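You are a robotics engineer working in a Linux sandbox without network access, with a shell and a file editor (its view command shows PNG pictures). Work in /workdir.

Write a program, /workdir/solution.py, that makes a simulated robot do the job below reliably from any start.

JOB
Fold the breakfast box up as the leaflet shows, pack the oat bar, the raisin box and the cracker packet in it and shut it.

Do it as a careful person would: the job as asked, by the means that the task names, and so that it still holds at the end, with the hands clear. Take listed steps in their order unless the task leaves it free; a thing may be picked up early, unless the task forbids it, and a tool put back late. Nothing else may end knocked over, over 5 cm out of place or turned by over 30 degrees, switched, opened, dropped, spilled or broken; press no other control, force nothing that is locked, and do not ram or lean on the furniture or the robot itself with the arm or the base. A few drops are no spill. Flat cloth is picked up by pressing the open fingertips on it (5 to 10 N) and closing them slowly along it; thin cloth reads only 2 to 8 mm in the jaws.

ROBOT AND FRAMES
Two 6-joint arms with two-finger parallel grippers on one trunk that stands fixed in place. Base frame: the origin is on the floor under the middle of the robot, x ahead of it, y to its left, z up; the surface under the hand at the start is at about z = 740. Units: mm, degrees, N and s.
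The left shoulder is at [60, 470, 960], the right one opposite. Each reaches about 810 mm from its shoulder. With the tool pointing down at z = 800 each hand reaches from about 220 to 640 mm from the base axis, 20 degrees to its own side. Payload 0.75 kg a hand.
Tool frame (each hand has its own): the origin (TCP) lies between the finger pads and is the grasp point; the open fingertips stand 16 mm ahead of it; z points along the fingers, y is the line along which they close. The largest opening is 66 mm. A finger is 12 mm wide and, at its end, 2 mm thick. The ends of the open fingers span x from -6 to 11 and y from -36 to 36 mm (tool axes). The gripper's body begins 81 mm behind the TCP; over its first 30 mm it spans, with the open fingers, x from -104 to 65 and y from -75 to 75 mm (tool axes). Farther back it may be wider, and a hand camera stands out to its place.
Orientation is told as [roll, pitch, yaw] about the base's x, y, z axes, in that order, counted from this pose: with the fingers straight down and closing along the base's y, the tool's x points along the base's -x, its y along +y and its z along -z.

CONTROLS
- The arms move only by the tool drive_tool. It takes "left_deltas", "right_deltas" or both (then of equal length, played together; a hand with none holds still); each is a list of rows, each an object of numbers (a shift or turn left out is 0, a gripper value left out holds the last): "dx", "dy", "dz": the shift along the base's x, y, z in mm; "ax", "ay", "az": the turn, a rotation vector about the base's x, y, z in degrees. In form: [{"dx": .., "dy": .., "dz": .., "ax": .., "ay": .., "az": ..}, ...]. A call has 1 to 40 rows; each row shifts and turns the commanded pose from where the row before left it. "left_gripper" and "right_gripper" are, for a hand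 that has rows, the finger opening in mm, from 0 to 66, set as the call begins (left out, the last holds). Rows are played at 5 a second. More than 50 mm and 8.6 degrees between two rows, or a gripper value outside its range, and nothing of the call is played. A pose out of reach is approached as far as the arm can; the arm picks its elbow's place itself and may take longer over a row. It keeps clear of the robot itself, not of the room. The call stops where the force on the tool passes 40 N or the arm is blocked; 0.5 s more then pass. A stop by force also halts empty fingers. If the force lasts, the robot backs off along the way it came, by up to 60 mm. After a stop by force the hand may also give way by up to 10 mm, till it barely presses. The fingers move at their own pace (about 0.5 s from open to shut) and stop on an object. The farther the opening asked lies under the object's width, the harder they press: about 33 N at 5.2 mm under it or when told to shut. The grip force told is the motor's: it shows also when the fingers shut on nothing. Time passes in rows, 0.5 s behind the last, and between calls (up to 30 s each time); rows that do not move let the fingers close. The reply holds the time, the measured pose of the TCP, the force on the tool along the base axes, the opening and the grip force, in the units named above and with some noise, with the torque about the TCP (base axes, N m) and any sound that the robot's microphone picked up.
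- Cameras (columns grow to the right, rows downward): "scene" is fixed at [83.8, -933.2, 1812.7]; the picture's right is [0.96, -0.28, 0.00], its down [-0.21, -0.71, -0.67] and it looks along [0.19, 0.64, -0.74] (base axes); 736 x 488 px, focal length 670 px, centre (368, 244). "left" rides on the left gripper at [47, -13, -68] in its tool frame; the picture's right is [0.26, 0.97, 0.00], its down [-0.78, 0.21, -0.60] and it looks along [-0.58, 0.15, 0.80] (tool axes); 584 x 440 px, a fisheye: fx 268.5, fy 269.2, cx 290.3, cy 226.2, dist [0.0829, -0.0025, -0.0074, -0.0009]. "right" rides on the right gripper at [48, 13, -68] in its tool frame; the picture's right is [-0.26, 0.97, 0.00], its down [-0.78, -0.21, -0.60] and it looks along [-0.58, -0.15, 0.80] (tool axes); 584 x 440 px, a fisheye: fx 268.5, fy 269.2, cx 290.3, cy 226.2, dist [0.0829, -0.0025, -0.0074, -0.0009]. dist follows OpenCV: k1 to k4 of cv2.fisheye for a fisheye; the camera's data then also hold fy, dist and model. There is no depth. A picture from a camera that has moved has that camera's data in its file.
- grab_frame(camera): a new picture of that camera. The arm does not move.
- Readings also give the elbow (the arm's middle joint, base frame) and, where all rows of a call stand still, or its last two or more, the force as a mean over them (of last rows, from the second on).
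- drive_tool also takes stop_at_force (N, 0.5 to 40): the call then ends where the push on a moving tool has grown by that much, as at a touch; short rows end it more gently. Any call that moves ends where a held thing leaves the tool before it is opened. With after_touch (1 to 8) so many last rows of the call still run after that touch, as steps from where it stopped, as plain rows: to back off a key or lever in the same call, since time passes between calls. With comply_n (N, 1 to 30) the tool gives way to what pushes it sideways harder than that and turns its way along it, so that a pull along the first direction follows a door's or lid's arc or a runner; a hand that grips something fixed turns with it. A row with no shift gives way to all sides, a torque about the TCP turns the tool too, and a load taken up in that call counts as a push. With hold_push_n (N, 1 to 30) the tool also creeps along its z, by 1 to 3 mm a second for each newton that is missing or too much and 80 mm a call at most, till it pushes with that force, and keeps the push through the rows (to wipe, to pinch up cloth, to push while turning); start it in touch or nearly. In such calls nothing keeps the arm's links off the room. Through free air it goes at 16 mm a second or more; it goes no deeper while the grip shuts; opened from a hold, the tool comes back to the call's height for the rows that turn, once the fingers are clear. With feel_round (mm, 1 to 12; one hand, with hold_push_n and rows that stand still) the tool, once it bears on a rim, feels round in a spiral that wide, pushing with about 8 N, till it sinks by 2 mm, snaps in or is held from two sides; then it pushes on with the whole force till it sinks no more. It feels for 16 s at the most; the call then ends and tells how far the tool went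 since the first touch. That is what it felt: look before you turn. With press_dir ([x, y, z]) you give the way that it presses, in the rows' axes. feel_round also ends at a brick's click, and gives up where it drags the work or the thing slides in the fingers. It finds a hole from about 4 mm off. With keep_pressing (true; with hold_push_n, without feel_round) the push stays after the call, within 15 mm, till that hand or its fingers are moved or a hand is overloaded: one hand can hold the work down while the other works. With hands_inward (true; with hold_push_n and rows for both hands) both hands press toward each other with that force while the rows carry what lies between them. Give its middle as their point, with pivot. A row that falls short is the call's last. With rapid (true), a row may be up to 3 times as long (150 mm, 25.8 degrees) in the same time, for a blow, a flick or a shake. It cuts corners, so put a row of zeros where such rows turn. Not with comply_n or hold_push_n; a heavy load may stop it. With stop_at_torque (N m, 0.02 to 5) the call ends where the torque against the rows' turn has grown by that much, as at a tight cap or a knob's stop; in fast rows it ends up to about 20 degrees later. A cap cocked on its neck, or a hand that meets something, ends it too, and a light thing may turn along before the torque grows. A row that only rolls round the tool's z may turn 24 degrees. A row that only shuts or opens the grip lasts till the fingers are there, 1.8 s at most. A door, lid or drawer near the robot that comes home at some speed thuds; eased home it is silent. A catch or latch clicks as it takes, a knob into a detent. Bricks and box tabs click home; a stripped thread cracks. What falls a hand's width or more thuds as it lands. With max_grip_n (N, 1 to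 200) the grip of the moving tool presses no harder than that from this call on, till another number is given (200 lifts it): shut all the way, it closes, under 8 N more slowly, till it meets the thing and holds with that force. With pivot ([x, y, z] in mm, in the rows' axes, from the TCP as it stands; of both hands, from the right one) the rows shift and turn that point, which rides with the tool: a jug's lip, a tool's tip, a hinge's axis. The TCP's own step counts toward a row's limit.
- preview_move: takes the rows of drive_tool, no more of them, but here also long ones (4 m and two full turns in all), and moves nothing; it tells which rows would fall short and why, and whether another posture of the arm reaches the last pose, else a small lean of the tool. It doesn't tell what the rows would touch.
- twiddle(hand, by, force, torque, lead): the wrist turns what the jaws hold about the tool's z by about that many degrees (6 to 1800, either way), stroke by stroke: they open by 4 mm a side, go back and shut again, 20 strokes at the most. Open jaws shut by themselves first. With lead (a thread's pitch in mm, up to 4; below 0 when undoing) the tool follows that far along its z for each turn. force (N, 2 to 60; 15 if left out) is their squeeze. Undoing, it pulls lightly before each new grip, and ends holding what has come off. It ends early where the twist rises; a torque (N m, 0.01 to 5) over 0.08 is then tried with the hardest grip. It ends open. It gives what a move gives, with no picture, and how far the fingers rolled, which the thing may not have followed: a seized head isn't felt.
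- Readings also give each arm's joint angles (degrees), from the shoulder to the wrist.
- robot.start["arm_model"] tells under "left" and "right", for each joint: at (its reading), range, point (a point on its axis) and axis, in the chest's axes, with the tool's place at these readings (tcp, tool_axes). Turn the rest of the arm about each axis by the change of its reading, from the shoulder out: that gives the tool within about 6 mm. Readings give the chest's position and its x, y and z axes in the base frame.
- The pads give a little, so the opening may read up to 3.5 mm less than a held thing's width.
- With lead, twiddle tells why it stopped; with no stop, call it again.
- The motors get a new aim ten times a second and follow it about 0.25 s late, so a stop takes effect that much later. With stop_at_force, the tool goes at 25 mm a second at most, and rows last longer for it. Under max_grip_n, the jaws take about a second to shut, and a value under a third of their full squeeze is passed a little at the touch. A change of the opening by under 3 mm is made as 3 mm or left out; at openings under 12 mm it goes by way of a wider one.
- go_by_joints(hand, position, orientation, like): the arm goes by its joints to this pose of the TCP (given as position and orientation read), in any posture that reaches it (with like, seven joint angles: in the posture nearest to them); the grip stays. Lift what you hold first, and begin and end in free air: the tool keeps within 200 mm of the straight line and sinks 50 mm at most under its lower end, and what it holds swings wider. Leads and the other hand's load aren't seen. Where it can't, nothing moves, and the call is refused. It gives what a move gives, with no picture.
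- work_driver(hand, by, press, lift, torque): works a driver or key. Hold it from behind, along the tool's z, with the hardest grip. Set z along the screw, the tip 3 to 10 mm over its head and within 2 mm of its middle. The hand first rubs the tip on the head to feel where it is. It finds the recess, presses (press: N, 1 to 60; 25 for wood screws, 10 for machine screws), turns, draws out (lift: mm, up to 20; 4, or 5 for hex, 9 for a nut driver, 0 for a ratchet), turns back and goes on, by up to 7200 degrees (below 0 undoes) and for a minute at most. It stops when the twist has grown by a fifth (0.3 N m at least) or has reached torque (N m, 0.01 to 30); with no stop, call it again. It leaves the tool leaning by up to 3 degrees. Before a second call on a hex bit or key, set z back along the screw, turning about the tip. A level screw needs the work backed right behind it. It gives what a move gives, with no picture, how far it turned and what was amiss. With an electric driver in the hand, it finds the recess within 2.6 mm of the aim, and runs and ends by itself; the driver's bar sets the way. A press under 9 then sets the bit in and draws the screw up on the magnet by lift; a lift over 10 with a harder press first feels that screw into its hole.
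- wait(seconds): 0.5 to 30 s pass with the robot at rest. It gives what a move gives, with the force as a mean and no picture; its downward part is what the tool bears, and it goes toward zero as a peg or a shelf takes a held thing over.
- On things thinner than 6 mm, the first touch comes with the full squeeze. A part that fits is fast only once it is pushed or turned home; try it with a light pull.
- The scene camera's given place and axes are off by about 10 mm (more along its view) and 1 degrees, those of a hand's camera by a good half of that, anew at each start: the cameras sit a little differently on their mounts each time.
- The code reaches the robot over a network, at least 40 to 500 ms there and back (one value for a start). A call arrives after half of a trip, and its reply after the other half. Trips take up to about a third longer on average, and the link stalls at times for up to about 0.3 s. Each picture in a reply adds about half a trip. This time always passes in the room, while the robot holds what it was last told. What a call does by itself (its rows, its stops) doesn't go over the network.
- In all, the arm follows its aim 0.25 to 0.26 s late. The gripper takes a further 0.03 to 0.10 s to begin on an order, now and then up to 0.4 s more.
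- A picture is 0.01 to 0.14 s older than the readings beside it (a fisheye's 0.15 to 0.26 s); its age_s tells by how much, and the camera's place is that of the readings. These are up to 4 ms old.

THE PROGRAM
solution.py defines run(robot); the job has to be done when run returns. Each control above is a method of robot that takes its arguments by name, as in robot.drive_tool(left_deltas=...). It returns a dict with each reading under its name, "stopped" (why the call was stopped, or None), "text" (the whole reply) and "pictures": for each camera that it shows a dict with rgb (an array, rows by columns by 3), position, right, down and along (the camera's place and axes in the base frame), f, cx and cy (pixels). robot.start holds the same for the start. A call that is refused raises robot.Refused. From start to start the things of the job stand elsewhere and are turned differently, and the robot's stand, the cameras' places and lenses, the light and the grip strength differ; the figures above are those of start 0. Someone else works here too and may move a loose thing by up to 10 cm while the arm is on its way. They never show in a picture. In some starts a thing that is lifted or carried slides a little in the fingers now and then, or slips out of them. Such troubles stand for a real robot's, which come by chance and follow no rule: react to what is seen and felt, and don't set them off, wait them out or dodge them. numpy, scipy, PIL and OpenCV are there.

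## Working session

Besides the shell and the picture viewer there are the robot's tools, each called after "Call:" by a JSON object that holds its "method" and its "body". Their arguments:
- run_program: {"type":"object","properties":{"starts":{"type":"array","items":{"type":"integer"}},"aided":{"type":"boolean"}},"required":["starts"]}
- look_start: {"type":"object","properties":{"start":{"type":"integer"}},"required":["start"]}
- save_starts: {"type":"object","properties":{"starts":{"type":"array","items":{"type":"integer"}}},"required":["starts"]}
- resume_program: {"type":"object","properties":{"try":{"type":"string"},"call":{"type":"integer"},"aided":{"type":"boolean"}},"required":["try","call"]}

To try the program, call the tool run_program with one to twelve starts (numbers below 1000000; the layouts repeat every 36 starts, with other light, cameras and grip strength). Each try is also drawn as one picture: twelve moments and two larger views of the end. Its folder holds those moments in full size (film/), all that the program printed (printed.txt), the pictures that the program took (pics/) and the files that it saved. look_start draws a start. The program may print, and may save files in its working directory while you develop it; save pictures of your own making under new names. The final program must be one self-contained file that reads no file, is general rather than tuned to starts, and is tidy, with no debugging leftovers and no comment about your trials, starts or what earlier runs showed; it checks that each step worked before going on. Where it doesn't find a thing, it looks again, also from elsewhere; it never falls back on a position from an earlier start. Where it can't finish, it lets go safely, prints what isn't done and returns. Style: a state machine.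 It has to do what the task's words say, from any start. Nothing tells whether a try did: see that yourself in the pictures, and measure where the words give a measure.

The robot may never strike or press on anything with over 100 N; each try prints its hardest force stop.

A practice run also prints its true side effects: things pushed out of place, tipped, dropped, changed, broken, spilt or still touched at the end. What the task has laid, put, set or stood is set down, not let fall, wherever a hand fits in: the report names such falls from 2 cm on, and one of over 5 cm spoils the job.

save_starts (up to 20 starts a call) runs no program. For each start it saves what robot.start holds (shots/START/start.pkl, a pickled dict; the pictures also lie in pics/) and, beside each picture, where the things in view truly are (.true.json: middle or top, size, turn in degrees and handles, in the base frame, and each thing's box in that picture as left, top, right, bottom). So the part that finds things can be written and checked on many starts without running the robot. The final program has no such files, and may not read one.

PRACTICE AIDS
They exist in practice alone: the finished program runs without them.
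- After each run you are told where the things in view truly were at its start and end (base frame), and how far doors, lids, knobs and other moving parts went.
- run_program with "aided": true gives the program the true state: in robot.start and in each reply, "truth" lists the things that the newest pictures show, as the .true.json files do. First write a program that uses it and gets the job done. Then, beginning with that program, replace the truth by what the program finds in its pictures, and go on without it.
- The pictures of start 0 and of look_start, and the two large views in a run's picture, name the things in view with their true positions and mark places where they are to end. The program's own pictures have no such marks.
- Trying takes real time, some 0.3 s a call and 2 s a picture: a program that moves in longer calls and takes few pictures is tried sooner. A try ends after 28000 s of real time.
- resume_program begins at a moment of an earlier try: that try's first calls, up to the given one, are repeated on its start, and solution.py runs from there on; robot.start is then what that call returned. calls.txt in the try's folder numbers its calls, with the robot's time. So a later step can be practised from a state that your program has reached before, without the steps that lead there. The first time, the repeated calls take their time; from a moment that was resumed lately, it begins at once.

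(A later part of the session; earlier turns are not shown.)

```bash
cd /workdir; cat dev/geo.py dev/mot.py dev/ex.py
```

```text
import numpy as np
import cv2
from scipy.spatial.transform import Rotation

TABLE = 740.0
CARD = 3.0
X, Y, Z = np.eye(3)
TOOL_DOWN = np.diag([-1.0, 1.0, -1.0])


# ---------------------------------------------------------------- geometry

def rot(axis, degrees):
    """Rotation matrix about an axis."""
    return cv2.Rodrigues(unit(axis) * np.radians(degrees))[0]


def expm(vector):
    """Rotation matrix of a rotation vector in degrees."""
    return cv2.Rodrigues(np.radians(np.asarray(vector, float)))[0]


def logm(matrix):
    """Rotation vector, in degrees, of a rotation matrix."""
    return Rotation.from_matrix(matrix).as_rotvec(degrees=True)


def unit(vector):
    vector = np.asarray(vector, float)
    return vector / np.linalg.norm(vector)


def pose(rotation=np.eye(3), position=(0, 0, 0)):
    matrix = np.eye(4)
    matrix[:3, :3] = rotation
    matrix[:3, 3] = position
    return matrix


def inverse(matrix):
    return pose(matrix[:3, :3].T, -matrix[:3, :3].T @ matrix[:3, 3])


def apply(matrix, points):
    return np.asarray(points, float) @ matrix[:3, :3].T + matrix[:3, 3]


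def twist(six):
    """Pose of a shift (mm) and a rotation vector (degrees)."""
    return pose(expm(six[3:]), six[:3])


def turn_about(point, axis, degrees):
    rotation = rot(axis, degrees)
    return pose(rotation, np.asarray(point, float) - rotation @ point)


def on_table(x, y, yaw):
    return pose(rot(Z, yaw), (x, y, TABLE))


def wrap(degrees, period=360.0):
    return (degrees + period / 2) % period - period / 2


# ---------------------------------------------------------------- arm

UPPER = np.array([60.0, 0.0, 300.0])
FOREARM = 300.0
HAND = 199.8
SIDE = {"left": -1.0, "right": 1.0}
JOINT_RANGE = np.array([[-175, 175], [-104, 70], [2, 178], [-175, 175], [-105, 126], [-175, 175]], float)


def shoulder(hand):
    return np.array([60.0, -470.0 * SIDE[hand], 960.0])


def arm_frames(hand, q):
    """Points and axes of the six joints, and the tool's pose."""
    s = SIDE[hand]
    r0 = rot(Z, s * q[0])
    r1 = r0 @ rot(Y, q[1])
    elbow = shoulder(hand) + r1 @ UPPER
    r2 = r1 @ rot(Y, q[2])
    wrist = elbow + r2[:, 2] * FOREARM
    r3 = r2 @ rot(Z, s * q[3])
    r4 = r3 @ rot(Y, q[4])
    r5 = r4 @ rot(Z, s * q[5])
    points = np.array([shoulder(hand), shoulder(hand), elbow, wrist, wrist, wrist])
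    axes = np.array([s * Z, r0[:, 1], r1[:, 1], s * r2[:, 2], r3[:, 1], s * r4[:, 2]])
    return points, axes, pose(r5, wrist + r5[:, 2] * HAND)


def forward(hand, q):
    return arm_frames(hand, q)[2]


def joints_for(hand, tool, near=None):
    """Joint angles that give a tool pose (elbow up), or None out of reach."""
    s = SIDE[hand]
    wrist = tool[:3, 3] - HAND * tool[:3, 2] - shoulder(hand)
    q0 = np.degrees(np.arctan2(wrist[1], wrist[0]))
    out, upper = np.hypot(wrist[0], wrist[1]), np.linalg.norm(UPPER)
    span = np.hypot(out, wrist[2])
    if span > upper + FOREARM - 0.5:
        return None
    bend = np.degrees(np.arccos((span ** 2 - upper ** 2 - FOREARM ** 2) / (2 * upper * FOREARM)))
    lift = np.degrees(np.arccos((span ** 2 + upper ** 2 - FOREARM ** 2) / (2 * upper * span)))
    offset = np.degrees(np.arctan2(UPPER[0], UPPER[2]))
    q1 = np.degrees(np.arctan2(out, wrist[2])) - lift - offset
    q2 = bend + offset
    m = (rot(Z, q0) @ rot(Y, q1 + q2)).T @ tool[:3, :3]
    q4 = np.degrees(np.arccos(np.clip(m[2, 2], -1, 1)))
    q3 = np.degrees(np.arctan2(m[1, 2], m[0, 2]))
    q5 = np.degrees(np.arctan2(m[2, 1], -m[2, 0]))
    options = [np.array([s * q0, q1, q2, s * q3, q4, s * q5]),
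               np.array([s * q0, q1, q2, wrap(s * q3 + 180), -q4, wrap(s * q5 + 180)])]
    if near is None:
        return options[0]
    for q in options:
        q[3:] = near[3:] + wrap(q[3:] - near[3:])
    return min(options, key=lambda q: np.abs(q - near).sum())


def joint_margin(q):
    if q is None:
        return -99.0
    return float(min((q - JOINT_RANGE[:, 0]).min(), (JOINT_RANGE[:, 1] - q).min()))


# ---------------------------------------------------------------- cameras

class Picture:
    """A picture with its lens and the camera pose that came with it."""

    def __init__(self, data):
        self.rgb = np.asarray(data["rgb"])
        axes = np.array([data["right"], data["down"], data["along"]], float).T
        self.told = pose(Rotation.from_matrix(axes).as_matrix(), data["position"])
        self.focal = np.array([data["f"], data.get("fy", data["f"])], float)
        self.centre = np.array([data["cx"], data["cy"]], float)
        self.dist = data["dist"] if data.get("model") == "fisheye" else None
        self.size = np.array(self.rgb.shape[1::-1])
        smooth = cv2.GaussianBlur(self.rgb.astype(np.float32), (0, 0), 0.8)
        self.light = smooth.mean(2)
        self.brown = np.log((smooth[..., 0] + 8) / (smooth[..., 2] + 8))
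        self.dark = 0.27 * np.percentile(self.light, 90)

    def project(self, points):
        """Pixels of points given in the camera's frame."""
        if self.dist is None:
            return points[..., :2] / np.maximum(points[..., 2:], 1.0) * self.focal + self.centre
        radius = np.hypot(points[..., 0], points[..., 1]) + 1e-9
        angle = np.minimum(np.arctan2(radius, points[..., 2]), 1.5)
        k, a2 = self.dist, angle ** 2
        bent = angle * (1 + a2 * (k[0] + a2 * (k[1] + a2 * (k[2] + a2 * k[3]))))
        return points[..., :2] * (bent / radius)[..., None] * self.focal + self.centre

    def rays(self, pixels):
        """Unit rays, in the camera's frame, through pixels."""
        flat = (np.asarray(pixels, float) - self.centre) / self.focal
        if self.dist is None:
            rays = np.concatenate([flat, np.ones_like(flat[..., :1])], -1)
            return rays / np.linalg.norm(rays, axis=-1, keepdims=True)
        bent = np.linalg.norm(flat, axis=-1) + 1e-9
        angle, k = bent.copy(), self.dist
        for _ in range(8):
            a2 = angle ** 2
            angle = bent / (1 + a2 * (k[0] + a2 * (k[1] + a2 * (k[2] + a2 * k[3]))))
        return np.concatenate([flat * (np.sin(angle) / bent)[..., None], np.cos(angle)[..., None]], -1)

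    def sample(self, image, pixels, outside=0.0):
        pixels = pixels.astype(np.float32)
        return cv2.remap(image, pixels[..., 0], pixels[..., 1], cv2.INTER_LINEAR,
                         borderMode=cv2.BORDER_CONSTANT, borderValue=outside)


# ---------------------------------------------------------------- the box
# Box frame: origin under the middle of the floor, y toward the front wall, z up.

def mirrored(half):
    return half + [(-x, y) for x, y in reversed(half)]


def box_panels():
    """name: (parent, point on the crease, crease axis, outline in the flat blank)."""
    panels = {
        "floor": (None, (0, 0), X, mirrored([(96.5, -101.6), (96.5, 101.6)])),
        "front": ("floor", (0, 101.6), X, mirrored([(96.5, 101.6), (96.5, 149.7)])),
        "top": ("front", (0, 149.7), X, mirrored([(93.5, 149.7), (93.5, 156.2)])),
        "inner": ("top", (0, 156.2), X, mirrored([(93.0, 156.2), (91.5, 201.5), (70, 201.5), (69, 203.8),
                                                  (37, 203.8), (36, 201.5)])),
        "back": ("floor", (0, -101.6), -X, mirrored([(95.0, -149.7), (95.0, -101.6)])),
        "lid": ("back", (0, -149.7), -X, mirrored([(91.7, -343.2), (91.7, -149.7)])),
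        "tuck": ("lid", (0, -343.2), -X, mirrored([(74.5, -383.0), (86.0, -343.2)])),
    }
    for tag, s in (("+", 1), ("-", -1)):
        def side(points):
            return [(s * x, y) for x, y in points][::s]
        panels["side" + tag] = ("floor", (s * 96.5, 0), -s * Y,
                                side([(96.5, -98.2), (144.8, -98.2), (144.8, 98.2), (96.5, 98.2)]))
        panels["fear" + tag] = ("side" + tag, (0, 98.2), X,
                                side([(99.0, 98.2), (143.3, 98.2), (143.3, 136), (133, 156.4), (99.0, 156.4)]))
        panels["bear" + tag] = ("side" + tag, (0, -98.2), -X,
                                side([(99.0, -155.5), (133, -155.5), (143.3, -133), (143.3, -98.2), (99.0, -98.2)]))
        panels["wing" + tag] = ("lid", (s * 91.7, 0), -s * Y,
                                side([(91.7, -337), (131.3, -322.5), (131.3, -201), (120, -180), (106, -163.5),
                                      (91.7, -157.5)]))
    return panels


PANELS = box_panels()


def panel_poses(angles):
    """Pose of each panel: from the flat blank to the box frame."""
    poses = {}
    for name, (parent, point, axis, _) in PANELS.items():
        if parent is None:
            poses[name] = np.eye(4)
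        elif angles.get(name, 0.0) == 0.0:
            poses[name] = poses[parent]
        else:
            poses[name] = poses[parent] @ turn_about(np.r_[point, CARD / 2], axis, angles[name])
    return poses
from est import *
import pickle,time
KEYS=("dx","dy","dz","ax","ay","az")
def tool_pose(r,h):
    return pose(Rotation.from_euler("xyz",r[h+"_orientation"],degrees=True).as_matrix()@TOOL_DOWN,r[h+"_position"])
def rpy(p,r=0,pi=0,y=0):
    return pose(Rotation.from_euler("xyz",[r,pi,y],degrees=True).as_matrix()@TOOL_DOWN,p)
def gap(a,b):
    return np.r_[b[:3,3]-a[:3,3],logm(b[:3,:3]@a[:3,:3].T)]
def between(a,b,step=40.,turn=7.):
    d=gap(a,b)
    n=max(1,int(np.ceil(max(np.linalg.norm(d[:3])/step,np.linalg.norm(d[3:])/turn))))
    return [pose(expm(d[3:]*k/n)@a[:3,:3],a[:3,3]+d[:3]*k/n) for k in range(1,n+1)]
STIFFNESS=np.array([200,290,230,60,100,60])*1000*np.radians(1)**2
class Unreachable(Exception): pass

class Arm:
    """Keeps one arm's command, and learns how far sag and friction leave the arm behind it."""
    def __init__(self,hand,reply):
        self.hand=hand
        self.q=np.delete(reply[hand+"_joint angles"],2)
        self.read(reply)
        self.command=tool_pose(reply,hand)
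        self.aim=self.q.copy()
        self.slip=np.zeros(6); self.push=np.zeros(3)
        self.lag=np.r_[np.zeros(6),-0.8,-0.5,0.08,0.8,0.55,0.2,0.25,0.2]
        self.cov=np.diag(np.square([3,3,4,.7,.7,.7,.4,.4,.05,.25,.2,.08,.08,.08]))
        self.lag[:6]=-np.linalg.solve(self.terms(self.q,self.slip)[:,:6],self.terms(self.q,self.slip)@self.lag)
    def read(self,reply):
        told=np.delete(reply[self.hand+"_joint angles"],2)
        q=joints_for(self.hand,tool_pose(reply,self.hand),told)
        self.q=q if q is not None and abs(q-told).max()<0.6 else told
        self.width=reply[self.hand+"_width"]
        self.force=np.array(reply[self.hand+"_wrist_force"])
    def jacobian(self,q):
        points,axes,tool=arm_frames(self.hand,q)
        return np.hstack([np.radians(np.cross(axes,tool[:3,3]-points)),axes]).T,tool
    def terms(self,q,slip):
        jac,tool=self.jacobian(q)
        fixed=np.eye(6); fixed[3:,3:]=tool[:3,:3]
        return np.hstack([fixed,(jac*weight_torques(self.hand,q))[:,1:3],jac*slip])
    def command_for(self,q):
        self.slip=np.clip(self.slip+(q-self.aim)/0.2,-1,1)
        self.aim=q
        jac,tool=self.jacobian(q)
        lead=self.terms(q,self.slip)@self.lag+jac@(jac[:3].T@self.push/STIFFNESS)
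        return pose(expm(lead[3:])@tool[:3,:3],tool[:3,3]+lead[:3])
    def learn(self):
        terms=self.terms(self.q,self.slip); jac,tool=self.jacobian(self.q)
        noise=jac@np.diag(np.square(0.06+0.35*self.lag[8:]*(2-abs(self.slip))))@jac.T+np.diag([.3]*3+[.01]*3)
        gain=self.cov@terms.T@np.linalg.inv(terms@self.cov@terms.T+noise)
        self.lag=self.lag+gain@(gap(tool,self.command)-terms@self.lag)
        self.cov=self.cov-gain@terms@self.cov+np.diag([.05]*3+[.002]*3+[0]*8)

class Rig:
    def __init__(s,robot,state=None):
        s.robot=robot; s.r=robot.start; s.log=[]; s.n=0
        s.arms={h:Arm(h,s.r) for h in HANDS}; s.world=World()
        s.f=open('log.txt','w'); s.truth={}
        s.goal={h:s.at(h) for h in HANDS}
        if state: s.n,s.arms,s.world,s.goal,s.truth=pickle.load(open(state,'rb'))
        s.note('start',s.r)
    def mark(s,name):
        pickle.dump((s.n,s.arms,s.world,s.goal,s.truth),open(name+'.pkl','wb')); s.say('MARK',name,'call',s.n,'t',s.r['time_s']); s.save()
    def say(s,*a):
        with np.printoptions(precision=1,suppress=True,linewidth=200): print(*a,file=s.f,flush=True)
    def note(s,kind,r,**kw):
        for t in r.get('truth',[]): s.truth[t['name']]=dict(t,n=s.n)
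        s.log.append(dict(kind=kind,n=s.n,x=s.world.x.copy(),cov=s.world.cov.copy(),q={h:s.arms[h].q for h in HANDS},goal=dict(s.goal),r={k:v for k,v in r.items() if k not in('text',)},**kw))
    def save(s): pickle.dump(s.log,open('log.pkl','wb'))
    def at(s,h): return s.world.tool(h,s.arms[h].q)
    def play(s,paths,grip={},rest=0,free=False,push={},**kw):
        n=max(len(p) for p in paths.values())
        joints={}
        for h,p in paths.items():
            q=s.arms[h].aim; joints[h]=[]
            for T in list(p)+[p[-1]]*(n+rest-len(p)):
                q=s.world.readings_for(h,T,q)
                if joint_margin(q)<0: raise Unreachable((h,T.round(2),q))
                joints[h].append(q)
        rows={h:[] for h in paths}
        before={h:s.arms[h].push for h in push}
        for k in range(n+rest):
            for h in push: s.arms[h].push=before[h]+(np.asarray(push[h],float)-before[h])*min(1,(k+1)/n)
            goals={h:s.arms[h].command_for(joints[h][k]) for h in paths}
            steps={h:gap(s.arms[h].command,goals[h]) for h in paths}
            parts=max(int(max(np.linalg.norm(d[:3])/49.5,np.linalg.norm(d[3:])/8.5))+1 for d in steps.values())
            for h in paths:
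                rows[h]+=[dict(zip(KEYS,map(float,steps[h]/parts)))]*parts
                s.arms[h].command=goals[h]
        s.goal.update({h:p[-1] for h,p in paths.items()})
        total=len(next(iter(rows.values())))
        for a in range(0,total,40):
            args=dict(kw)
            for h in paths:
                args[h+'_deltas']=rows[h][a:a+40]
                if h in grip: args[h+'_gripper']=float(grip[h])
            s.r=s.robot.drive_tool(**args); s.n+=1
            for h in HANDS: s.arms[h].read(s.r)
            s.note('move',s.r)
            if s.r['stopped']:
                s.say('STOP',s.r['stopped'])
                for h in paths:
                    A=s.arms[h]; A.aim=A.q.copy(); A.slip*=0; A.command=A.command_for(A.q); s.goal[h]=s.at(h)
                    A.cov[:6,:6]+=np.diag([25]*3+[1]*3)
                return False
        if free:
            for h in paths: s.arms[h].learn()
        return True
    def go(s,goals,grip={},rest=0,step=40.,turn=7.,**kw):
        paths={}
        for h,Ts in goals.items():
            paths[h]=[]; a=s.goal[h]
            for T in (Ts if isinstance(Ts,list) else [Ts]): paths[h]+=between(a,T,step,turn); a=T
        return s.play(paths,grip,rest,**kw)
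    def picture(s,c,data):
        p=Picture(data); p.name=c
        if c!='scene': p.joints=s.arms[c].q
        return p
    def look(s,c):
        f=s.robot.grab_frame(camera=c); s.n+=1; s.note('pic',f)
        return s.picture(c,f['pictures'][c])
from mot import *
TN={'side+':'left side','side-':'right side','fear+':'left front ear','fear-':'right front ear','bear+':'left back ear','bear-':'right back ear','front':'front wall','top':'wall top','inner':'inner wall','back':'back wall','lid':'lid','wing+':'left lid wing','wing-':'right lid wing','tuck':'lid flap'}
def frame(point,ahead,closing,tip_y=0.):
    """tool pose with z along ahead, y near closing, the tip (at tool y = tip_y) on point"""
    z=unit(ahead); y=unit(np.asarray(closing,float)-np.dot(closing,z)*z); R=np.column_stack([np.cross(y,z),y,z])
    return pose(R,np.asarray(point,float)-R@(TIP+Y*tip_y))
def status(g,tag,*names):
    t=g.truth; b=t.get('breakfast box',{})
    B=g.world.box()
    out=[tag,g.n,'box','%d,%d,%d'%(*b['centre'][:2],b['yaw']-180)+('' if not b['tilt'] else ' tilt%d'%b['tilt'])]
    for n in names:
        e=t.get('breakfast box '+TN[n]); out+=[n,None if e is None else (e['now'] if e['n']==g.n else '(%s)'%e['now'])]
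    for h in HANDS:
        if h in getattr(g,'show',HANDS): out+=[h[0],'tip',apply(inverse(B)@g.at(h),TIP),'err',B[:3,:3].T@gap(g.goal[h],g.at(h))[:3],'F',(B[:3,:3].T@g.arms[h].force).round().astype(int)]
    g.say(*out)
def sd(a): return np.sin(np.radians(a))
def cd(a): return np.cos(np.radians(a))
def firm(g,h,tries=3,tol=1.5,gain=0.8,limit=22):
    """raise the push till the hand is at its goal"""
    A=g.arms[h]
    for k in range(tries):
        e=gap(g.at(h),g.goal[h])[:3]
        if np.linalg.norm(e)<tol: break
        J=A.jacobian(A.q)[0][:3]; C=(J/STIFFNESS)@J.T
        F=A.push+gain*np.linalg.solve(C+0.25*np.eye(3),e)
        F*=min(1,limit/np.linalg.norm(F))
        g.go({h:g.goal[h]},push={h:F})
def truebox_now(g,B0,c0=(335,-22),y0=175):
    b=g.truth['breakfast box']; return on_table(B0[0,3]+b['centre'][0]-c0[0],B0[1,3]+b['centre'][1]-c0[1],np.degrees(np.arctan2(B0[1,0],B0[0,0]))+b['yaw']-y0)
def ang(g,n): return g.truth['breakfast box '+TN[n]]['now']
```

```bash
cd /workdir; cat dev/job.py
```

```text
from ex import *
from util import truebox,xyyaw
OTHER={'left':'right','right':'left'}
def crease(name,station=0.):
    """frame on a crease of the flat blank: x toward the flap's edge, z up"""
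    _,p,axis,_=PANELS[name]; out=np.cross(Z,axis)
    return pose(np.column_stack([out,np.cross(Z,out),Z]),np.r_[p,0]+station*abs(axis))
class Job(Rig):
    def sync(s):
        T={k:v for k,v in s.truth.items() if v['n']==s.n}
        flat={k:v for k,v in T.items() if k=='breakfast box' or (abs(v.get('now',9))<3 and v['centre'][2]<744)}
        b=s.truth['breakfast box']
        B=truebox(flat) if len(flat)>2 and 'breakfast box' in flat else on_table(*b['centre'][:2],b['yaw']-180)
        s.world.x[World.BOX]=xyyaw(B)+np.r_[s.__dict__.get('bias',[0,0]),0]
        for i,n in enumerate(HINGES,World.ANGLES.start):
            t=s.truth.get('breakfast box '+TN[n])
            if t: s.world.x[i]=t['now']
        return s.world.box()
    def st(s,tag,*names,hands=HANDS):
        s.show=hands; status(s,tag,*names)
        for h in hands:
            if s.r[h+'_gripper_force']>4: s.say('      ',h,'w',s.r[h+'_width'],s.r[h+'_gripper_force'])
        snd=[v for k,v in s.r.items() if 'sound' in k]
        if snd and snd[0]: s.say('      SOUND',snd)
    def joints(s,h,T):
        q=s.world.readings_for(h,T,np.array([45,30,85,0,60,0.]))
        if q is None: return None
        if q[4]<0: q=q*[1,1,1,1,-1,1]+[0,0,0,180,0,180]
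        q[3:]=wrap(q[3:]); return q
    def margin(s,h,Ts):
        qs=[s.joints(h,T) for T in Ts]
        if any(q is None for q in qs): return -99
        if np.abs(np.diff([q[5] for q in qs]+[qs[-1][5]])).max()>170: return -50
        return min(joint_margin(q) for q in qs)
    def route(s,h,T,height):
        a=s.goal[h]; up=a.copy(); up[2,3]=max(a[2,3],TABLE+height); over=T.copy(); over[2,3]=max(T[2,3],TABLE+height)
        qa,qb=s.joints(h,up),s.joints(h,over)
        if qa is None or qb is None: raise Unreachable(h,up,over)
        n=int(max(abs(qb-qa).max()/6,np.linalg.norm(gap(up,over)[:3])/40,np.linalg.norm(gap(up,over)[3:])/7))+1
        mid=[s.world.tool(h,qa+(qb-qa)*k/n) for k in range(1,n)]
        return ([up] if up[2,3]>a[2,3]+1 else [])+mid+[over,T]
    def travel(s,goals,height=110,grip={},**kw):
        for h in goals: s.arms[h].push=np.zeros(3)
        assert s.go({h:s.route(h,T,height) for h,T in goals.items()},grip,rest=1,free=True,turn=8,step=45,**kw)
    def park(s,h):
        return frame([300,-300*SIDE[h],TABLE+170],-Z,Y)
    def seat(s,h,T,w,z):
        """the pose moved up or down till its lowest fingertip corner is z over the table"""
        corners=[(x,y,TIP[2]) for x in (-2,8.5) for y in (-w/2-2,w/2+2)]
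        return pose(position=Z*(TABLE+z+s.dz[h]-apply(T,corners)[:,2].min()))@T
    def jaws(s,h,w,**kw):
        s.r=s.robot.drive_tool(**{h+'_deltas':[{'dx':0.0}],h+'_gripper':float(w)},**kw); s.n+=1
        for k in HANDS: s.arms[k].read(s.r)
        s.note('move',s.r)
    def press(s,h,force,tries=2):
        A=s.arms[h]
        for k in range(tries):
            miss=force-A.force[2]
            if abs(miss)<3.5: break
            s.go({h:s.goal[h]},push={h:A.push-Z*np.clip(miss,-8,12)})
    def nip(s,h,name,station,length,sign,inside=8.,roll=36,squeeze=18,lean=0):
        E=s.sync()@crease(name,station); w=min(66,length+inside+7); tilt=-np.degrees(2.6/w)
        side=Y*np.tan(np.radians(lean))*np.sign(E[:3,1]@(E[:3,3]-shoulder(h)))
        def R(z,a,w): return E@frame([-inside,0,z+s.dz[h]+5*sd(lean)],side+[sd(a),0,-cd(a)],sign*np.array([cd(a),0,sd(a)]),-sign*w/2)
        s.travel({h:R(25,tilt,w)},grip={h:w})
        s.go({h:R(10,tilt,w)},rest=1,step=8,free=True)
        s.go({h:R(3,tilt,w)},step=5,push={h:-8*Z})
        s.go({h:[R(3,tilt,w-2),R(3,tilt,w-5)]},push={h:-15*Z},grip={h:w-4})
        s.press(h,20)
        s.jaws(h,length-8,max_grip_n=squeeze); s.st('squeeze',name,hands=[h])
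        w=s.arms[h].width
        s.go({h:R(3,roll,w-2)},turn=7.5); s.st('roll',name,*(['top'] if name=='inner' else []),hands=[h])
        s.go({h:[R(12,roll,w),R(45,roll-10,w)]},grip={h:s.arms[h].width+3},push={h:0*Z},step=25)
    def holder(s,h,u,v,z,lean=30,closing=X):
        B=s.world.box()
        return s.seat(h,B@frame([u,v,z],[0,SIDE[h]*sd(lean),-cd(lean)],closing),40,z)
    def sweep(s,h,name,station,length,sign,top,hold,lean=12):
        o=OTHER[h]; E=s.sync()@crease(name,station); a0=s.world.angles()[name]
        side=E[:3,:3].T@s.world.box()[:3,1]*SIDE[h]*np.tan(np.radians(lean))*[0,1,0]
        def P(r,z,a=5): return E@frame([r,0,z+s.dz[h]+1],side+[-sd(a),0,-cd(a)],sign*X,sign*30)
        s.travel({h:P(length+10,45),o:s.holder(o,*hold,25)},grip={h:60,o:40})
        s.go({h:P(length+8,12),o:s.holder(o,*hold,12)},rest=1,step=15,free=True)
        s.go({h:P(length+5,1),o:s.holder(o,*hold,3)},push={o:-13*Z},step=6)
        def tip(a):
            if a<=90: return length*cd(a)+1.5*sd(a)-2*cd(a), max(1,length*sd(a)-6-6*sd(a))
            r=length-9; return r*cd(a)+1.5*sd(a), 1.5+r*sd(a)-1.5*cd(a)
        def N(a): return {h:(4.5+max(0,a-130)/4)*E[:3,:3]@[-sd(a),0,cd(a)]}
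        for lo,hi in [(a0,30),(30,90),(90,135),(135,155),(155,top)]:
            assert s.go({h:[P(*tip(a)) for a in np.linspace(lo,hi,int((hi-lo)/10)+2)]},push=N(hi),step=10); s.st('arc%d'%hi,name,'bear'+name[-1],hands=[h]) if hi>130 else 0
        firm(s,h,2); s.st('firm',name,'bear'+name[-1],hands=[h])
        s.go({h:[P(*tip(a)) for a in np.linspace(top,90,5)]+[P(10,length-8),P(15,length+25)]},push={h:0*Z},step=20)
        s.go({o:s.holder(o,*hold,30)},push={o:0*Z}); s.st('free',name,'bear'+name[-1])
    def doubt(s,h,z=15):
        s.arms[h].cov[2,2]+=z*z
    def drag(s,x,y,yaw,spots={'left':(0,125),'right':(0,-230)}):
        B=s.sync(); a=xyyaw(B); b=np.array([x,y,yaw])
        def P(h,c,z): return s.seat(h,frame(apply(on_table(*c),np.r_[spots[h],0]),[0,SIDE[h]*(0.4 if h=='left' else 0),-1],Y),10,z)
        s.travel({h:P(h,a,25) for h in spots},grip={h:10 for h in spots})
        s.go({h:P(h,a,10) for h in spots},rest=1,step=10,free=True)
        kw=dict(hold_push_n=7,press_dir=[0,0,-1])
        s.go({h:P(h,a,5) for h in spots},rest=3,**kw)
        n=int(max(np.linalg.norm(b[:2]-a[:2])/8,abs(b[2]-a[2])/2))+1
        for part in (range(1,n//2+1),range(n//2+1,n+1)):
            s.go({h:[P(h,a+(b-a)*k/n,5) for k in part] for h in spots},push={h:4*unit(P(h,b,5)[:3,3]-P(h,a,5)[:3,3]) for h in spots},**kw); s.st('dragged')
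        s.go({h:P(h,b,40) for h in spots},push={h:0*Z for h in spots})
        for h in spots: s.doubt(h); s.arms[h].learn()
        s.go({h:P(h,b,60) for h in spots},rest=1,free=True)
    def place(s,x,y,yaw,tol=8):
        for k in range(3):
            a=xyyaw(s.sync())
            if np.linalg.norm(a[:2]-[x,y])<tol and abs(a[2]-yaw)<2.5: return
            s.drag(x,y,yaw)
    def hold(s,h,u,v,z,lean=10,w=60):
        B=s.world.box()
        return s.seat(h,B@frame([u,v,z],[0,SIDE[h]*sd(lean),-cd(lean)],X*SIDE[h]),w,z)
    def ears(s,h,kind,top=168,r=44,hv=45,poke=False):
        o=OTHER[h]; B=s.sync(); f=-SIDE[h]
        def P(tag,a,z=24):
            k=1 if tag=='+' else -1
            u=97.5-r*sd(a)+1.5*cd(a)+8*np.clip((90-a)/25,-1,1)
            return B@frame([k*u,f*(98.2+r*cd(a)+2+1.5*sd(a)),z],[0,-f*sd(25),-cd(25)],Y)
        s.travel({o:s.hold(o,0,-f*hv,30),h:P('-',-65,70)},grip={h:0,o:60})
        s.go({o:s.hold(o,0,-f*hv,12)},rest=1,step=15,free=True)
        s.go({o:s.hold(o,0,-f*hv,3)},push={o:-12*Z},step=6); s.st('hold')
        for tag in '-+':
            n=kind+tag; k=1 if tag=='+' else -1
            s.go({h:[P(tag,-65,70),P(tag,-65)]},rest=1,step=25,free=True); s.st('start',n,hands=[h])
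            s.go({h:[P(tag,a) for a in np.linspace(-50,top,22)]},step=12); s.st('top',n,'side'+tag,hands=[h])
            s.go({h:[P(tag,a) for a in np.linspace(top,60,6)]},step=20)
            if poke:
                def Q(u,v,z=26): return B@frame([k*u-3,f*v,z],[0,-f*sd(25),-cd(25)],Y)
                s.go({h:[Q(132,122),Q(132,82),Q(105,82)]},step=15); s.st('poke',n,'side'+tag,hands=[h])
                s.go({h:[Q(125,82),Q(125,82,70)]},step=20)
            else: s.go({h:P(tag,60,70)})
            s.st('free',n,'side'+tag,hands=[h])
        s.go({o:s.hold(o,0,-f*hv,40)},push={o:0*Z})
    def poke(s,h,v):
        B=s.world.box(); f=-SIDE[h]
        for k,tag in ((-1,'-'),(1,'+')):
            def P(u,z): return B@frame([k*u,v,z],[0,-f*sd(30),-cd(30)],Y)
            s.go({h:[P(130,75),P(130,30)]},grip={h:0},step=25,free=True,rest=1)
            s.go({h:[P(104,30)]},step=8,push={h:-k*4*B[:3,0]}); s.st('poke','side'+tag,hands=[h])
            s.go({h:[P(130,30),P(130,75)]},step=15,push={h:0*Z}); s.st('poked','side'+tag,hands=[h])
    def FP(s,v,z,lean,w,finger,u=0,side=0):
        return s.world.box()@frame([u,v,z+s.dz['left']],[np.tan(np.radians(side)),-sd(lean),-cd(lean)],[0,cd(lean),-sd(lean)],finger*w/2)
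    def curl(s):
        h,o='left','right'; B=s.sync(); N=('front','top','inner'); P=s.FP
        s.travel({o:s.hold(o,0,-65,30),h:P(215,45,5,40,1)},grip={h:40,o:60})
        s.go({o:s.hold(o,0,-65,12),h:P(212,12,5,40,1)},rest=1,step=15,free=True)
        s.go({o:s.hold(o,0,-65,3),h:P(206,2,5,40,1)},push={o:-13*Z},step=6); s.st('hold',*N)
        for part,push in (([(197,12,8),(186,24,11),(170,33,14)],(-7,2)),([(150,34,18),(132,30,20)],(-4,0)),([(123,20,20),(121,13,20)],(0,-4))):
            s.go({h:[P(v,z,a,40,1) for v,z,a in part]},step=8,push={h:B[:3,:3]@np.r_[0,push]}); s.st('arc',*N,'side+',hands=[h])
        s.go({h:[P(135,30,20,40,1),P(160,45,20,40,1),P(170,70,10,40,1)]},step=15,push={h:0*Z}); s.st('free',*N,hands=[h])
    def lift(s):
        h,o='left','right'; B=s.world.box(); N=('front','top','inner'); P=s.FP
        s.go({h:[P(153,65,0,0,0),P(155,14,0,0,0)]},step=20,rest=1,free=True)
        s.jaws(h,0,max_grip_n=200); s.st('pinch',*N,hands=[h])
        s.go({h:[P(101.6+54*cd(a)-a/20,14+54*sd(a),-a/5,0,0) for a in range(10,61,10)]},step=10,push={h:4*Z}); s.st('lifted',*N,hands=[h])
        s.go({h:[P(101.6+54*cd(a)-4,14+54*sd(a),-20,0,0) for a in (45,30)]},step=10,push={h:0*Z})
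        s.jaws(h,66)
        s.go({h:[P(150,55,0,0,0)]}); s.st('free',*N,hands=[h])
    def rollover(s):
        h,o='left','right'; B=s.world.box(); N=('front','top','inner','side+','side-','fear+'); P=s.FP
        s.go({h:[P(170,45,20,66,1),P(162,12,30,66,1)]},step=15,rest=1,free=True)
        s.go({h:[P(145,15,30,66,1),P(134,21,30,66,1),P(125,30,32,66,1),P(115,37,36,66,1),P(102,41,40,66,1)]},step=8,push={h:-4*B[:3,1]}); s.st('up',*N,hands=[h])
        s.mark('up')
        for v,z,a,w,f in ((102,41,40,36,0),(113,37,35,36,0),(113,33,20,33,4),(108,29,8,27,6),(104,25,0,17,6),(102,22,0,0,4)):
            s.go({h:P(v,z,a,max(w,9),1)},grip={h:w},rest=1,step=4,turn=8,push={h:-f*Z}); s.st('w%d'%w,*N,hands=[h])
        s.jaws(h,0); s.st('pinch',*N,hands=[h]); s.mark('pinched')
        s.go({h:[P(102,18,0,9,1)]},push={h:B[:3,:3]@[0,-3,-18]},rest=2); s.st('push',*N,hands=[h])
        s.go({h:[P(108,22,0,30,1)]},grip={h:30},push={h:0*Z},rest=2); s.st('open',*N,hands=[h])
        s.go({h:[P(125,22,0,60,1),P(125,90,0,60,1)]},grip={h:60}); s.st('free',*N,hands=[h])
    def break_top(s,short=-1):
        h,o='left','right'; B=s.sync(); N=('front','top','inner'); P=s.FP
        def arc(a,r): return 101.6+r*cd(a),1.5+r*sd(a)
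        s.travel({o:s.hold(o,0,-65,30),h:P(212,40,40,40,1)},grip={h:40,o:60})
        s.go({o:s.hold(o,0,-65,12),h:P(210,12,40,40,1)},rest=1,step=15,free=True)
        s.go({o:s.hold(o,0,-65,3),h:P(204,1.5,40,40,1)},push={o:-13*Z},step=6); s.st('hold',*N)
        s.go({h:[P(v,z,40,40,1) for v,z in ((196,2),(186,6),(170,12),(153,19))]},step=8,push={h:B[:3,:3]@[0,-4,1]}); s.st('wedge',*N,hands=[h])
        s.go({h:[P(*arc(a,50),l,40,1) for a,l in ((30,38),(45,32),(60,22),(78,10))]},step=10,push={h:B[:3,:3]@[0,-3,0]}); s.st('up',*N,hands=[h])
        def C(a,l): return P(*(np.array(arc(a,48.1))+short*np.array([sd(l),cd(l)])),l,0,0)
        s.go({h:C(80,10)},grip={h:12},rest=2,push={h:0*Z}); s.st('near',*N,hands=[h])
        s.jaws(h,0,max_grip_n=200); s.st('pinch',*N,hands=[h])
        for part in (((70,8),(55,2)),((40,-8),(25,-17),(10,-25))):
            s.go({h:[C(a,l) for a,l in part]},step=10,push={h:B[:3,:3]@[0,2,-5]}); s.st('fold',*N,hands=[h])
        s.go({h:[C(25,-15),C(38,-15)]},step=10,push={h:0*Z}); s.st('back',*N,hands=[h])
        s.go({h:[C(38,-15)]},grip={h:39},rest=2); s.st('open',*N,hands=[h])
        s.go({h:[P(128,85,-15,0,0),P(128,110,0,0,0)]}); s.st('free',*N,hands=[h])
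    def ears2(s,h,kind,hv=45,z=22):
        o=OTHER[h]; B=s.sync(); f=-SIDE[h]
        def P(k,u,v,w,z=z): return B@frame([k*(u+w/2),f*v,z+s.dz[h]],[0,-f*sd(22),-cd(22)],X*SIDE[h])
        def A(k,a,w,z=z,r=36): return P(k,96.5-r*sd(a)+12*max(0,cd(a))+(6 if a<-60 else 0),98.2+r*cd(a)+6*sd(max(a,0)),w,z)
        s.travel({o:s.hold(o,0,-f*hv,30),h:A(-1,-65,0,75)},grip={h:0,o:60})
        s.go({o:s.hold(o,0,-f*hv,12)},rest=1,step=15,free=True)
        s.go({o:s.hold(o,0,-f*hv,3)},push={o:-12*Z},step=6); s.st('hold')
        for k,tag in ((-1,'-'),(1,'+')):
            n=kind+tag; N=(n,'side'+tag)
            s.go({h:[A(k,-65,0,75),A(k,-65,0)]},grip={h:0},rest=1,step=25,free=True); s.st('start',*N,hands=[h])
            s.go({h:[A(k,a,0) for a in np.linspace(-50,0,4)]},step=15); s.st('0',*N,hands=[h])
            s.go({h:[A(k,40,54)]*2+[A(k,a,54) for a in np.linspace(55,135,7)]},grip={h:54},step=15); s.st('135',*N,hands=[h])
            s.go({h:[P(k,81,60,14)]},grip={h:14},rest=3,step=15); s.st('pinch',*N,hands=[h])
            s.go({h:[P(k,27,60,66)]*3+[P(k,36,60,66),P(k,36,70,66,75)]},grip={h:66},step=15); s.st('free',*N,hands=[h])
        s.go({o:s.hold(o,0,-f*hv,40)},push={o:0*Z})
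    def top2(s,R=68):
        h,o='left','right'; B=s.sync(); N=('front','top','inner','fear+','side+'); P=s.FP; w=50
        def arc(a,r): return 101.6+r*cd(a),1.5+r*sd(a)
        s.travel({o:s.hold(o,0,-30,30,20),h:P(212,40,40,w,1)},grip={h:w,o:60})
        s.go({o:s.hold(o,0,-30,12,20),h:P(210,12,40,w,1)},rest=1,step=15,free=True)
        s.go({o:s.hold(o,0,-30,3,20),h:P(204,1.5,40,w,1)},push={o:-14*Z},step=6); s.st('hold',*N)
        s.go({h:[P(v,z,40,w,1) for v,z in ((196,2),(186,6),(172,13),(161,25))]},step=8,push={h:B[:3,:3]@[0,-4,1]}); s.st('wedge',*N,hands=[h])
        s.go({h:[P(*arc(a,r),40,w,1) for a,r in ((35,R-3),(50,R-2),(65,R-1),(80,R-1),(92,R-1))]},step=10,push={h:B[:3,:3]@[0,-6,0]}); s.st('up',*N,hands=[h])
        r=R-48
        for a,f in ((30,10),(55,10),(80,8)):
            s.go({h:[P(101.6-r*sd(a),49.6+r*cd(a),40-a/8,w,1)]},step=5,push={h:B[:3,:3]@[0,-f*cd(a),-f*sd(a)]}); s.st('top%d'%a,*N,hands=[h])
        s.go({h:[P(100,68,35,w,1),P(135,64,35,w,1),P(185,52,30,w,1)]},step=15,push={h:0*Z}); s.st('free',*N,hands=[h])
    def inner2(s):
        h,o='left','right'; B=s.world.box(); N=('front','top','inner','fear+','side+'); P=s.FP; w=39
        s.go({h:[P(v,z,a,w,-1) for v,z,a in ((160,105,15),(160,60,38))]},rest=1,free=True)
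        s.go({h:[P(v,z,a,w,-1) for v,z,a in ((140,64,38),(118,68,38),(95,67,38),(75,61,38))]},grip={h:w},step=12,push={h:B[:3,:3]@[0,-3,-2]}); s.st('in',*N,hands=[h])
        s.go({h:[P(v,z,a,w,-1) for v,z,a in ((66,47,22),)]},step=6,push={h:B[:3,:3]@[0,-1,-6]}); s.st('flat',*N,hands=[h])
        s.go({h:[P(v,z,a,w,-1) for v,z,a in ((66,30,9),)]},step=6,push={h:B[:3,:3]@[0,0,-6]}); s.st('down',*N,hands=[h])
        for k in range(2):
            if s.go({h:P(103,9,0,29,1)},grip={h:29},rest=1,step=5,push={h:-4*Z}): break
        s.st('w29',*N,hands=[h]); s.mark('low')
        for k in range(2):
            if s.go({h:P(103,9,0,9,1)},grip={h:0},rest=3,step=4,max_grip_n=200,push={h:0*Z}): break
        s.st('pinch',*N,hands=[h]); s.say(s.r['text'][:300]); s.mark('pinched')
        s.go({h:[P(103,9,0,9,1)]},rest=4); s.st('wait',*N,hands=[h])
        s.go({h:[P(113,10,0,30,1)]},grip={h:30},push={h:0*Z},rest=2); s.st('open',*N,hands=[h]); s.say(s.r['text'][:300])
        s.go({h:[P(128,22,0,60,1),P(128,90,0,60,1)]},grip={h:60}); s.st('free',*N,hands=[h])
    def inner3(s,lean=-15):
        h,o='left','right'; B=s.world.box(); N=('front','top','inner','fear+','side+'); P=s.FP; w=39
        s.go({h:[P(v,z,a,w,-1) for v,z,a in ((160,105,15),(160,60,38))]},rest=1,free=True)
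        s.go({h:[P(v,z,a,w,-1) for v,z,a in ((140,64,38),(118,68,38),(95,67,38),(75,61,38))]},grip={h:w},step=12,push={h:B[:3,:3]@[0,-3,-2]}); s.st('in',*N,hands=[h])
        s.go({h:[P(v,z,a,w,-1) for v,z,a in ((66,47,22),(66,30,5))]},step=6,push={h:B[:3,:3]@[0,0,-6]}); s.st('down',*N,hands=[h])
        s.go({h:[P(v,z,a,w,-1) for v,z,a in ((70,18,lean/2),(74,9,lean))]},step=6,push={h:B[:3,:3]@[0,1,-4]}); s.st('low',*N,hands=[h]); s.mark('low')
        T=s.goal[h]@pose(position=Y*9.5)
        for k in range(2):
            if s.go({h:T},grip={h:0},rest=4,step=10,max_grip_n=200,push={h:0*Z}): break
        s.st('pinch',*N,hands=[h]); s.say([l for l in s.r['text'].split('\n') if 'sound' in l or 'click' in l]); s.mark('pinched')
        s.go({h:T},rest=4); s.st('wait',*N,hands=[h])
        s.go({h:P(94,13,lean/2,14,-1)},rest=3); s.st('roll',*N,hands=[h]); s.say([l for l in s.r['text'].split('\n') if 'sound' in l or 'click' in l])
        s.go({h:P(94,13,0,9,-1)},rest=3); s.st('roll',*N,hands=[h]); s.say([l for l in s.r['text'].split('\n') if 'sound' in l or 'click' in l])
        s.go({h:P(94,13,0,9,-1)},rest=6,max_grip_n=6); s.st('ease',*N,hands=[h]); s.say([l for l in s.r['text'].split('\n') if 'sound' in l or 'click' in l])
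        s.go({h:[P(99,13,0,0,0)]},grip={h:30},rest=2); s.st('open',*N,hands=[h]); s.say([l for l in s.r['text'].split('\n') if 'sound' in l or 'click' in l])
        s.go({h:[P(99,22,0,0,0),P(99,90,0,0,0)]},grip={h:60}); s.st('free',*N,hands=[h])
    def heard(s): return ' '.join(l for l in s.r['text'].split('\n') if l.startswith('heard'))
    def gov(s,*a,**kw):
        for k in range(3):
            if s.go(*a,**kw) or 'left the tool' not in s.r['stopped']: return
    def nip2(s,h,name,station,L,sign,lean=0,roll=40,squeeze=17):
        E=s.sync()@crease(name,station); a0=s.world.angles()[name]
        def edge(a): return np.array([L*cd(a)+1.5*sd(a),L*sd(a)-1.5-1.5*cd(a)])
        d=min(L+2,66-7-edge(a0)[0]); w=min(66,d+edge(a0)[0]+9); tilt=-np.degrees(2.6/w) if a0<8 else 0
        side=Y*np.tan(np.radians(lean))*np.sign(E[:3,1]@(E[:3,3]-shoulder(h)))
        def R(z,a,w): return E@frame([-d,0,z+s.dz[h]+5*sd(lean)],side+[sd(a),0,-cd(a)],sign*np.array([cd(a),0,sd(a)]),-sign*w/2)
        s.travel({h:R(25+edge(a0)[1],tilt,w)},grip={h:w})
        s.go({h:R(10,tilt,w)},rest=1,step=10,free=True)
        s.go({h:R(3,tilt,w)},step=5,push={h:-8*Z})
        s.go({h:[R(3,tilt,w-2),R(3,tilt,w-5)]},push={h:-15*Z},grip={h:w-4})
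        s.press(h,20)
        s.jaws(h,0,max_grip_n=squeeze); s.st('squeeze d=%d'%d,name,hands=[h])
        w=s.arms[h].width; d0=d; t=max(edge(a0)[1],0)+2
        def width(l):
            x=(t+d*sd(l))/L
            return w-(L*cd(a0)+d)+L*np.sqrt(1-x*x)+d*cd(l) if x<0.8 else 13
        s.gov({h:[R(3,l,width(l)-2) for l in np.linspace(tilt,roll,7)[1:]]},turn=7.5,rest=3); s.st('roll w%d'%width(roll),name,hands=[h])
        w=s.arms[h].width
        if w<30: s.go({h:[R(3,roll,w)]},rest=2); s.st('more',name,hands=[h]); w=s.arms[h].width
        s.gov({h:[R(12,roll,w),R(50,roll-10,w)]},grip={h:w+4},push={h:0*Z},step=25)
    def flap(s,h,name,station,L,sign,lean=0):
        for k in range(6):
            s.nip2(h,name,station,L,sign,lean); s.look(h); s.st('after',name,hands=[])
            if ang(s,name)>85.5: return
```

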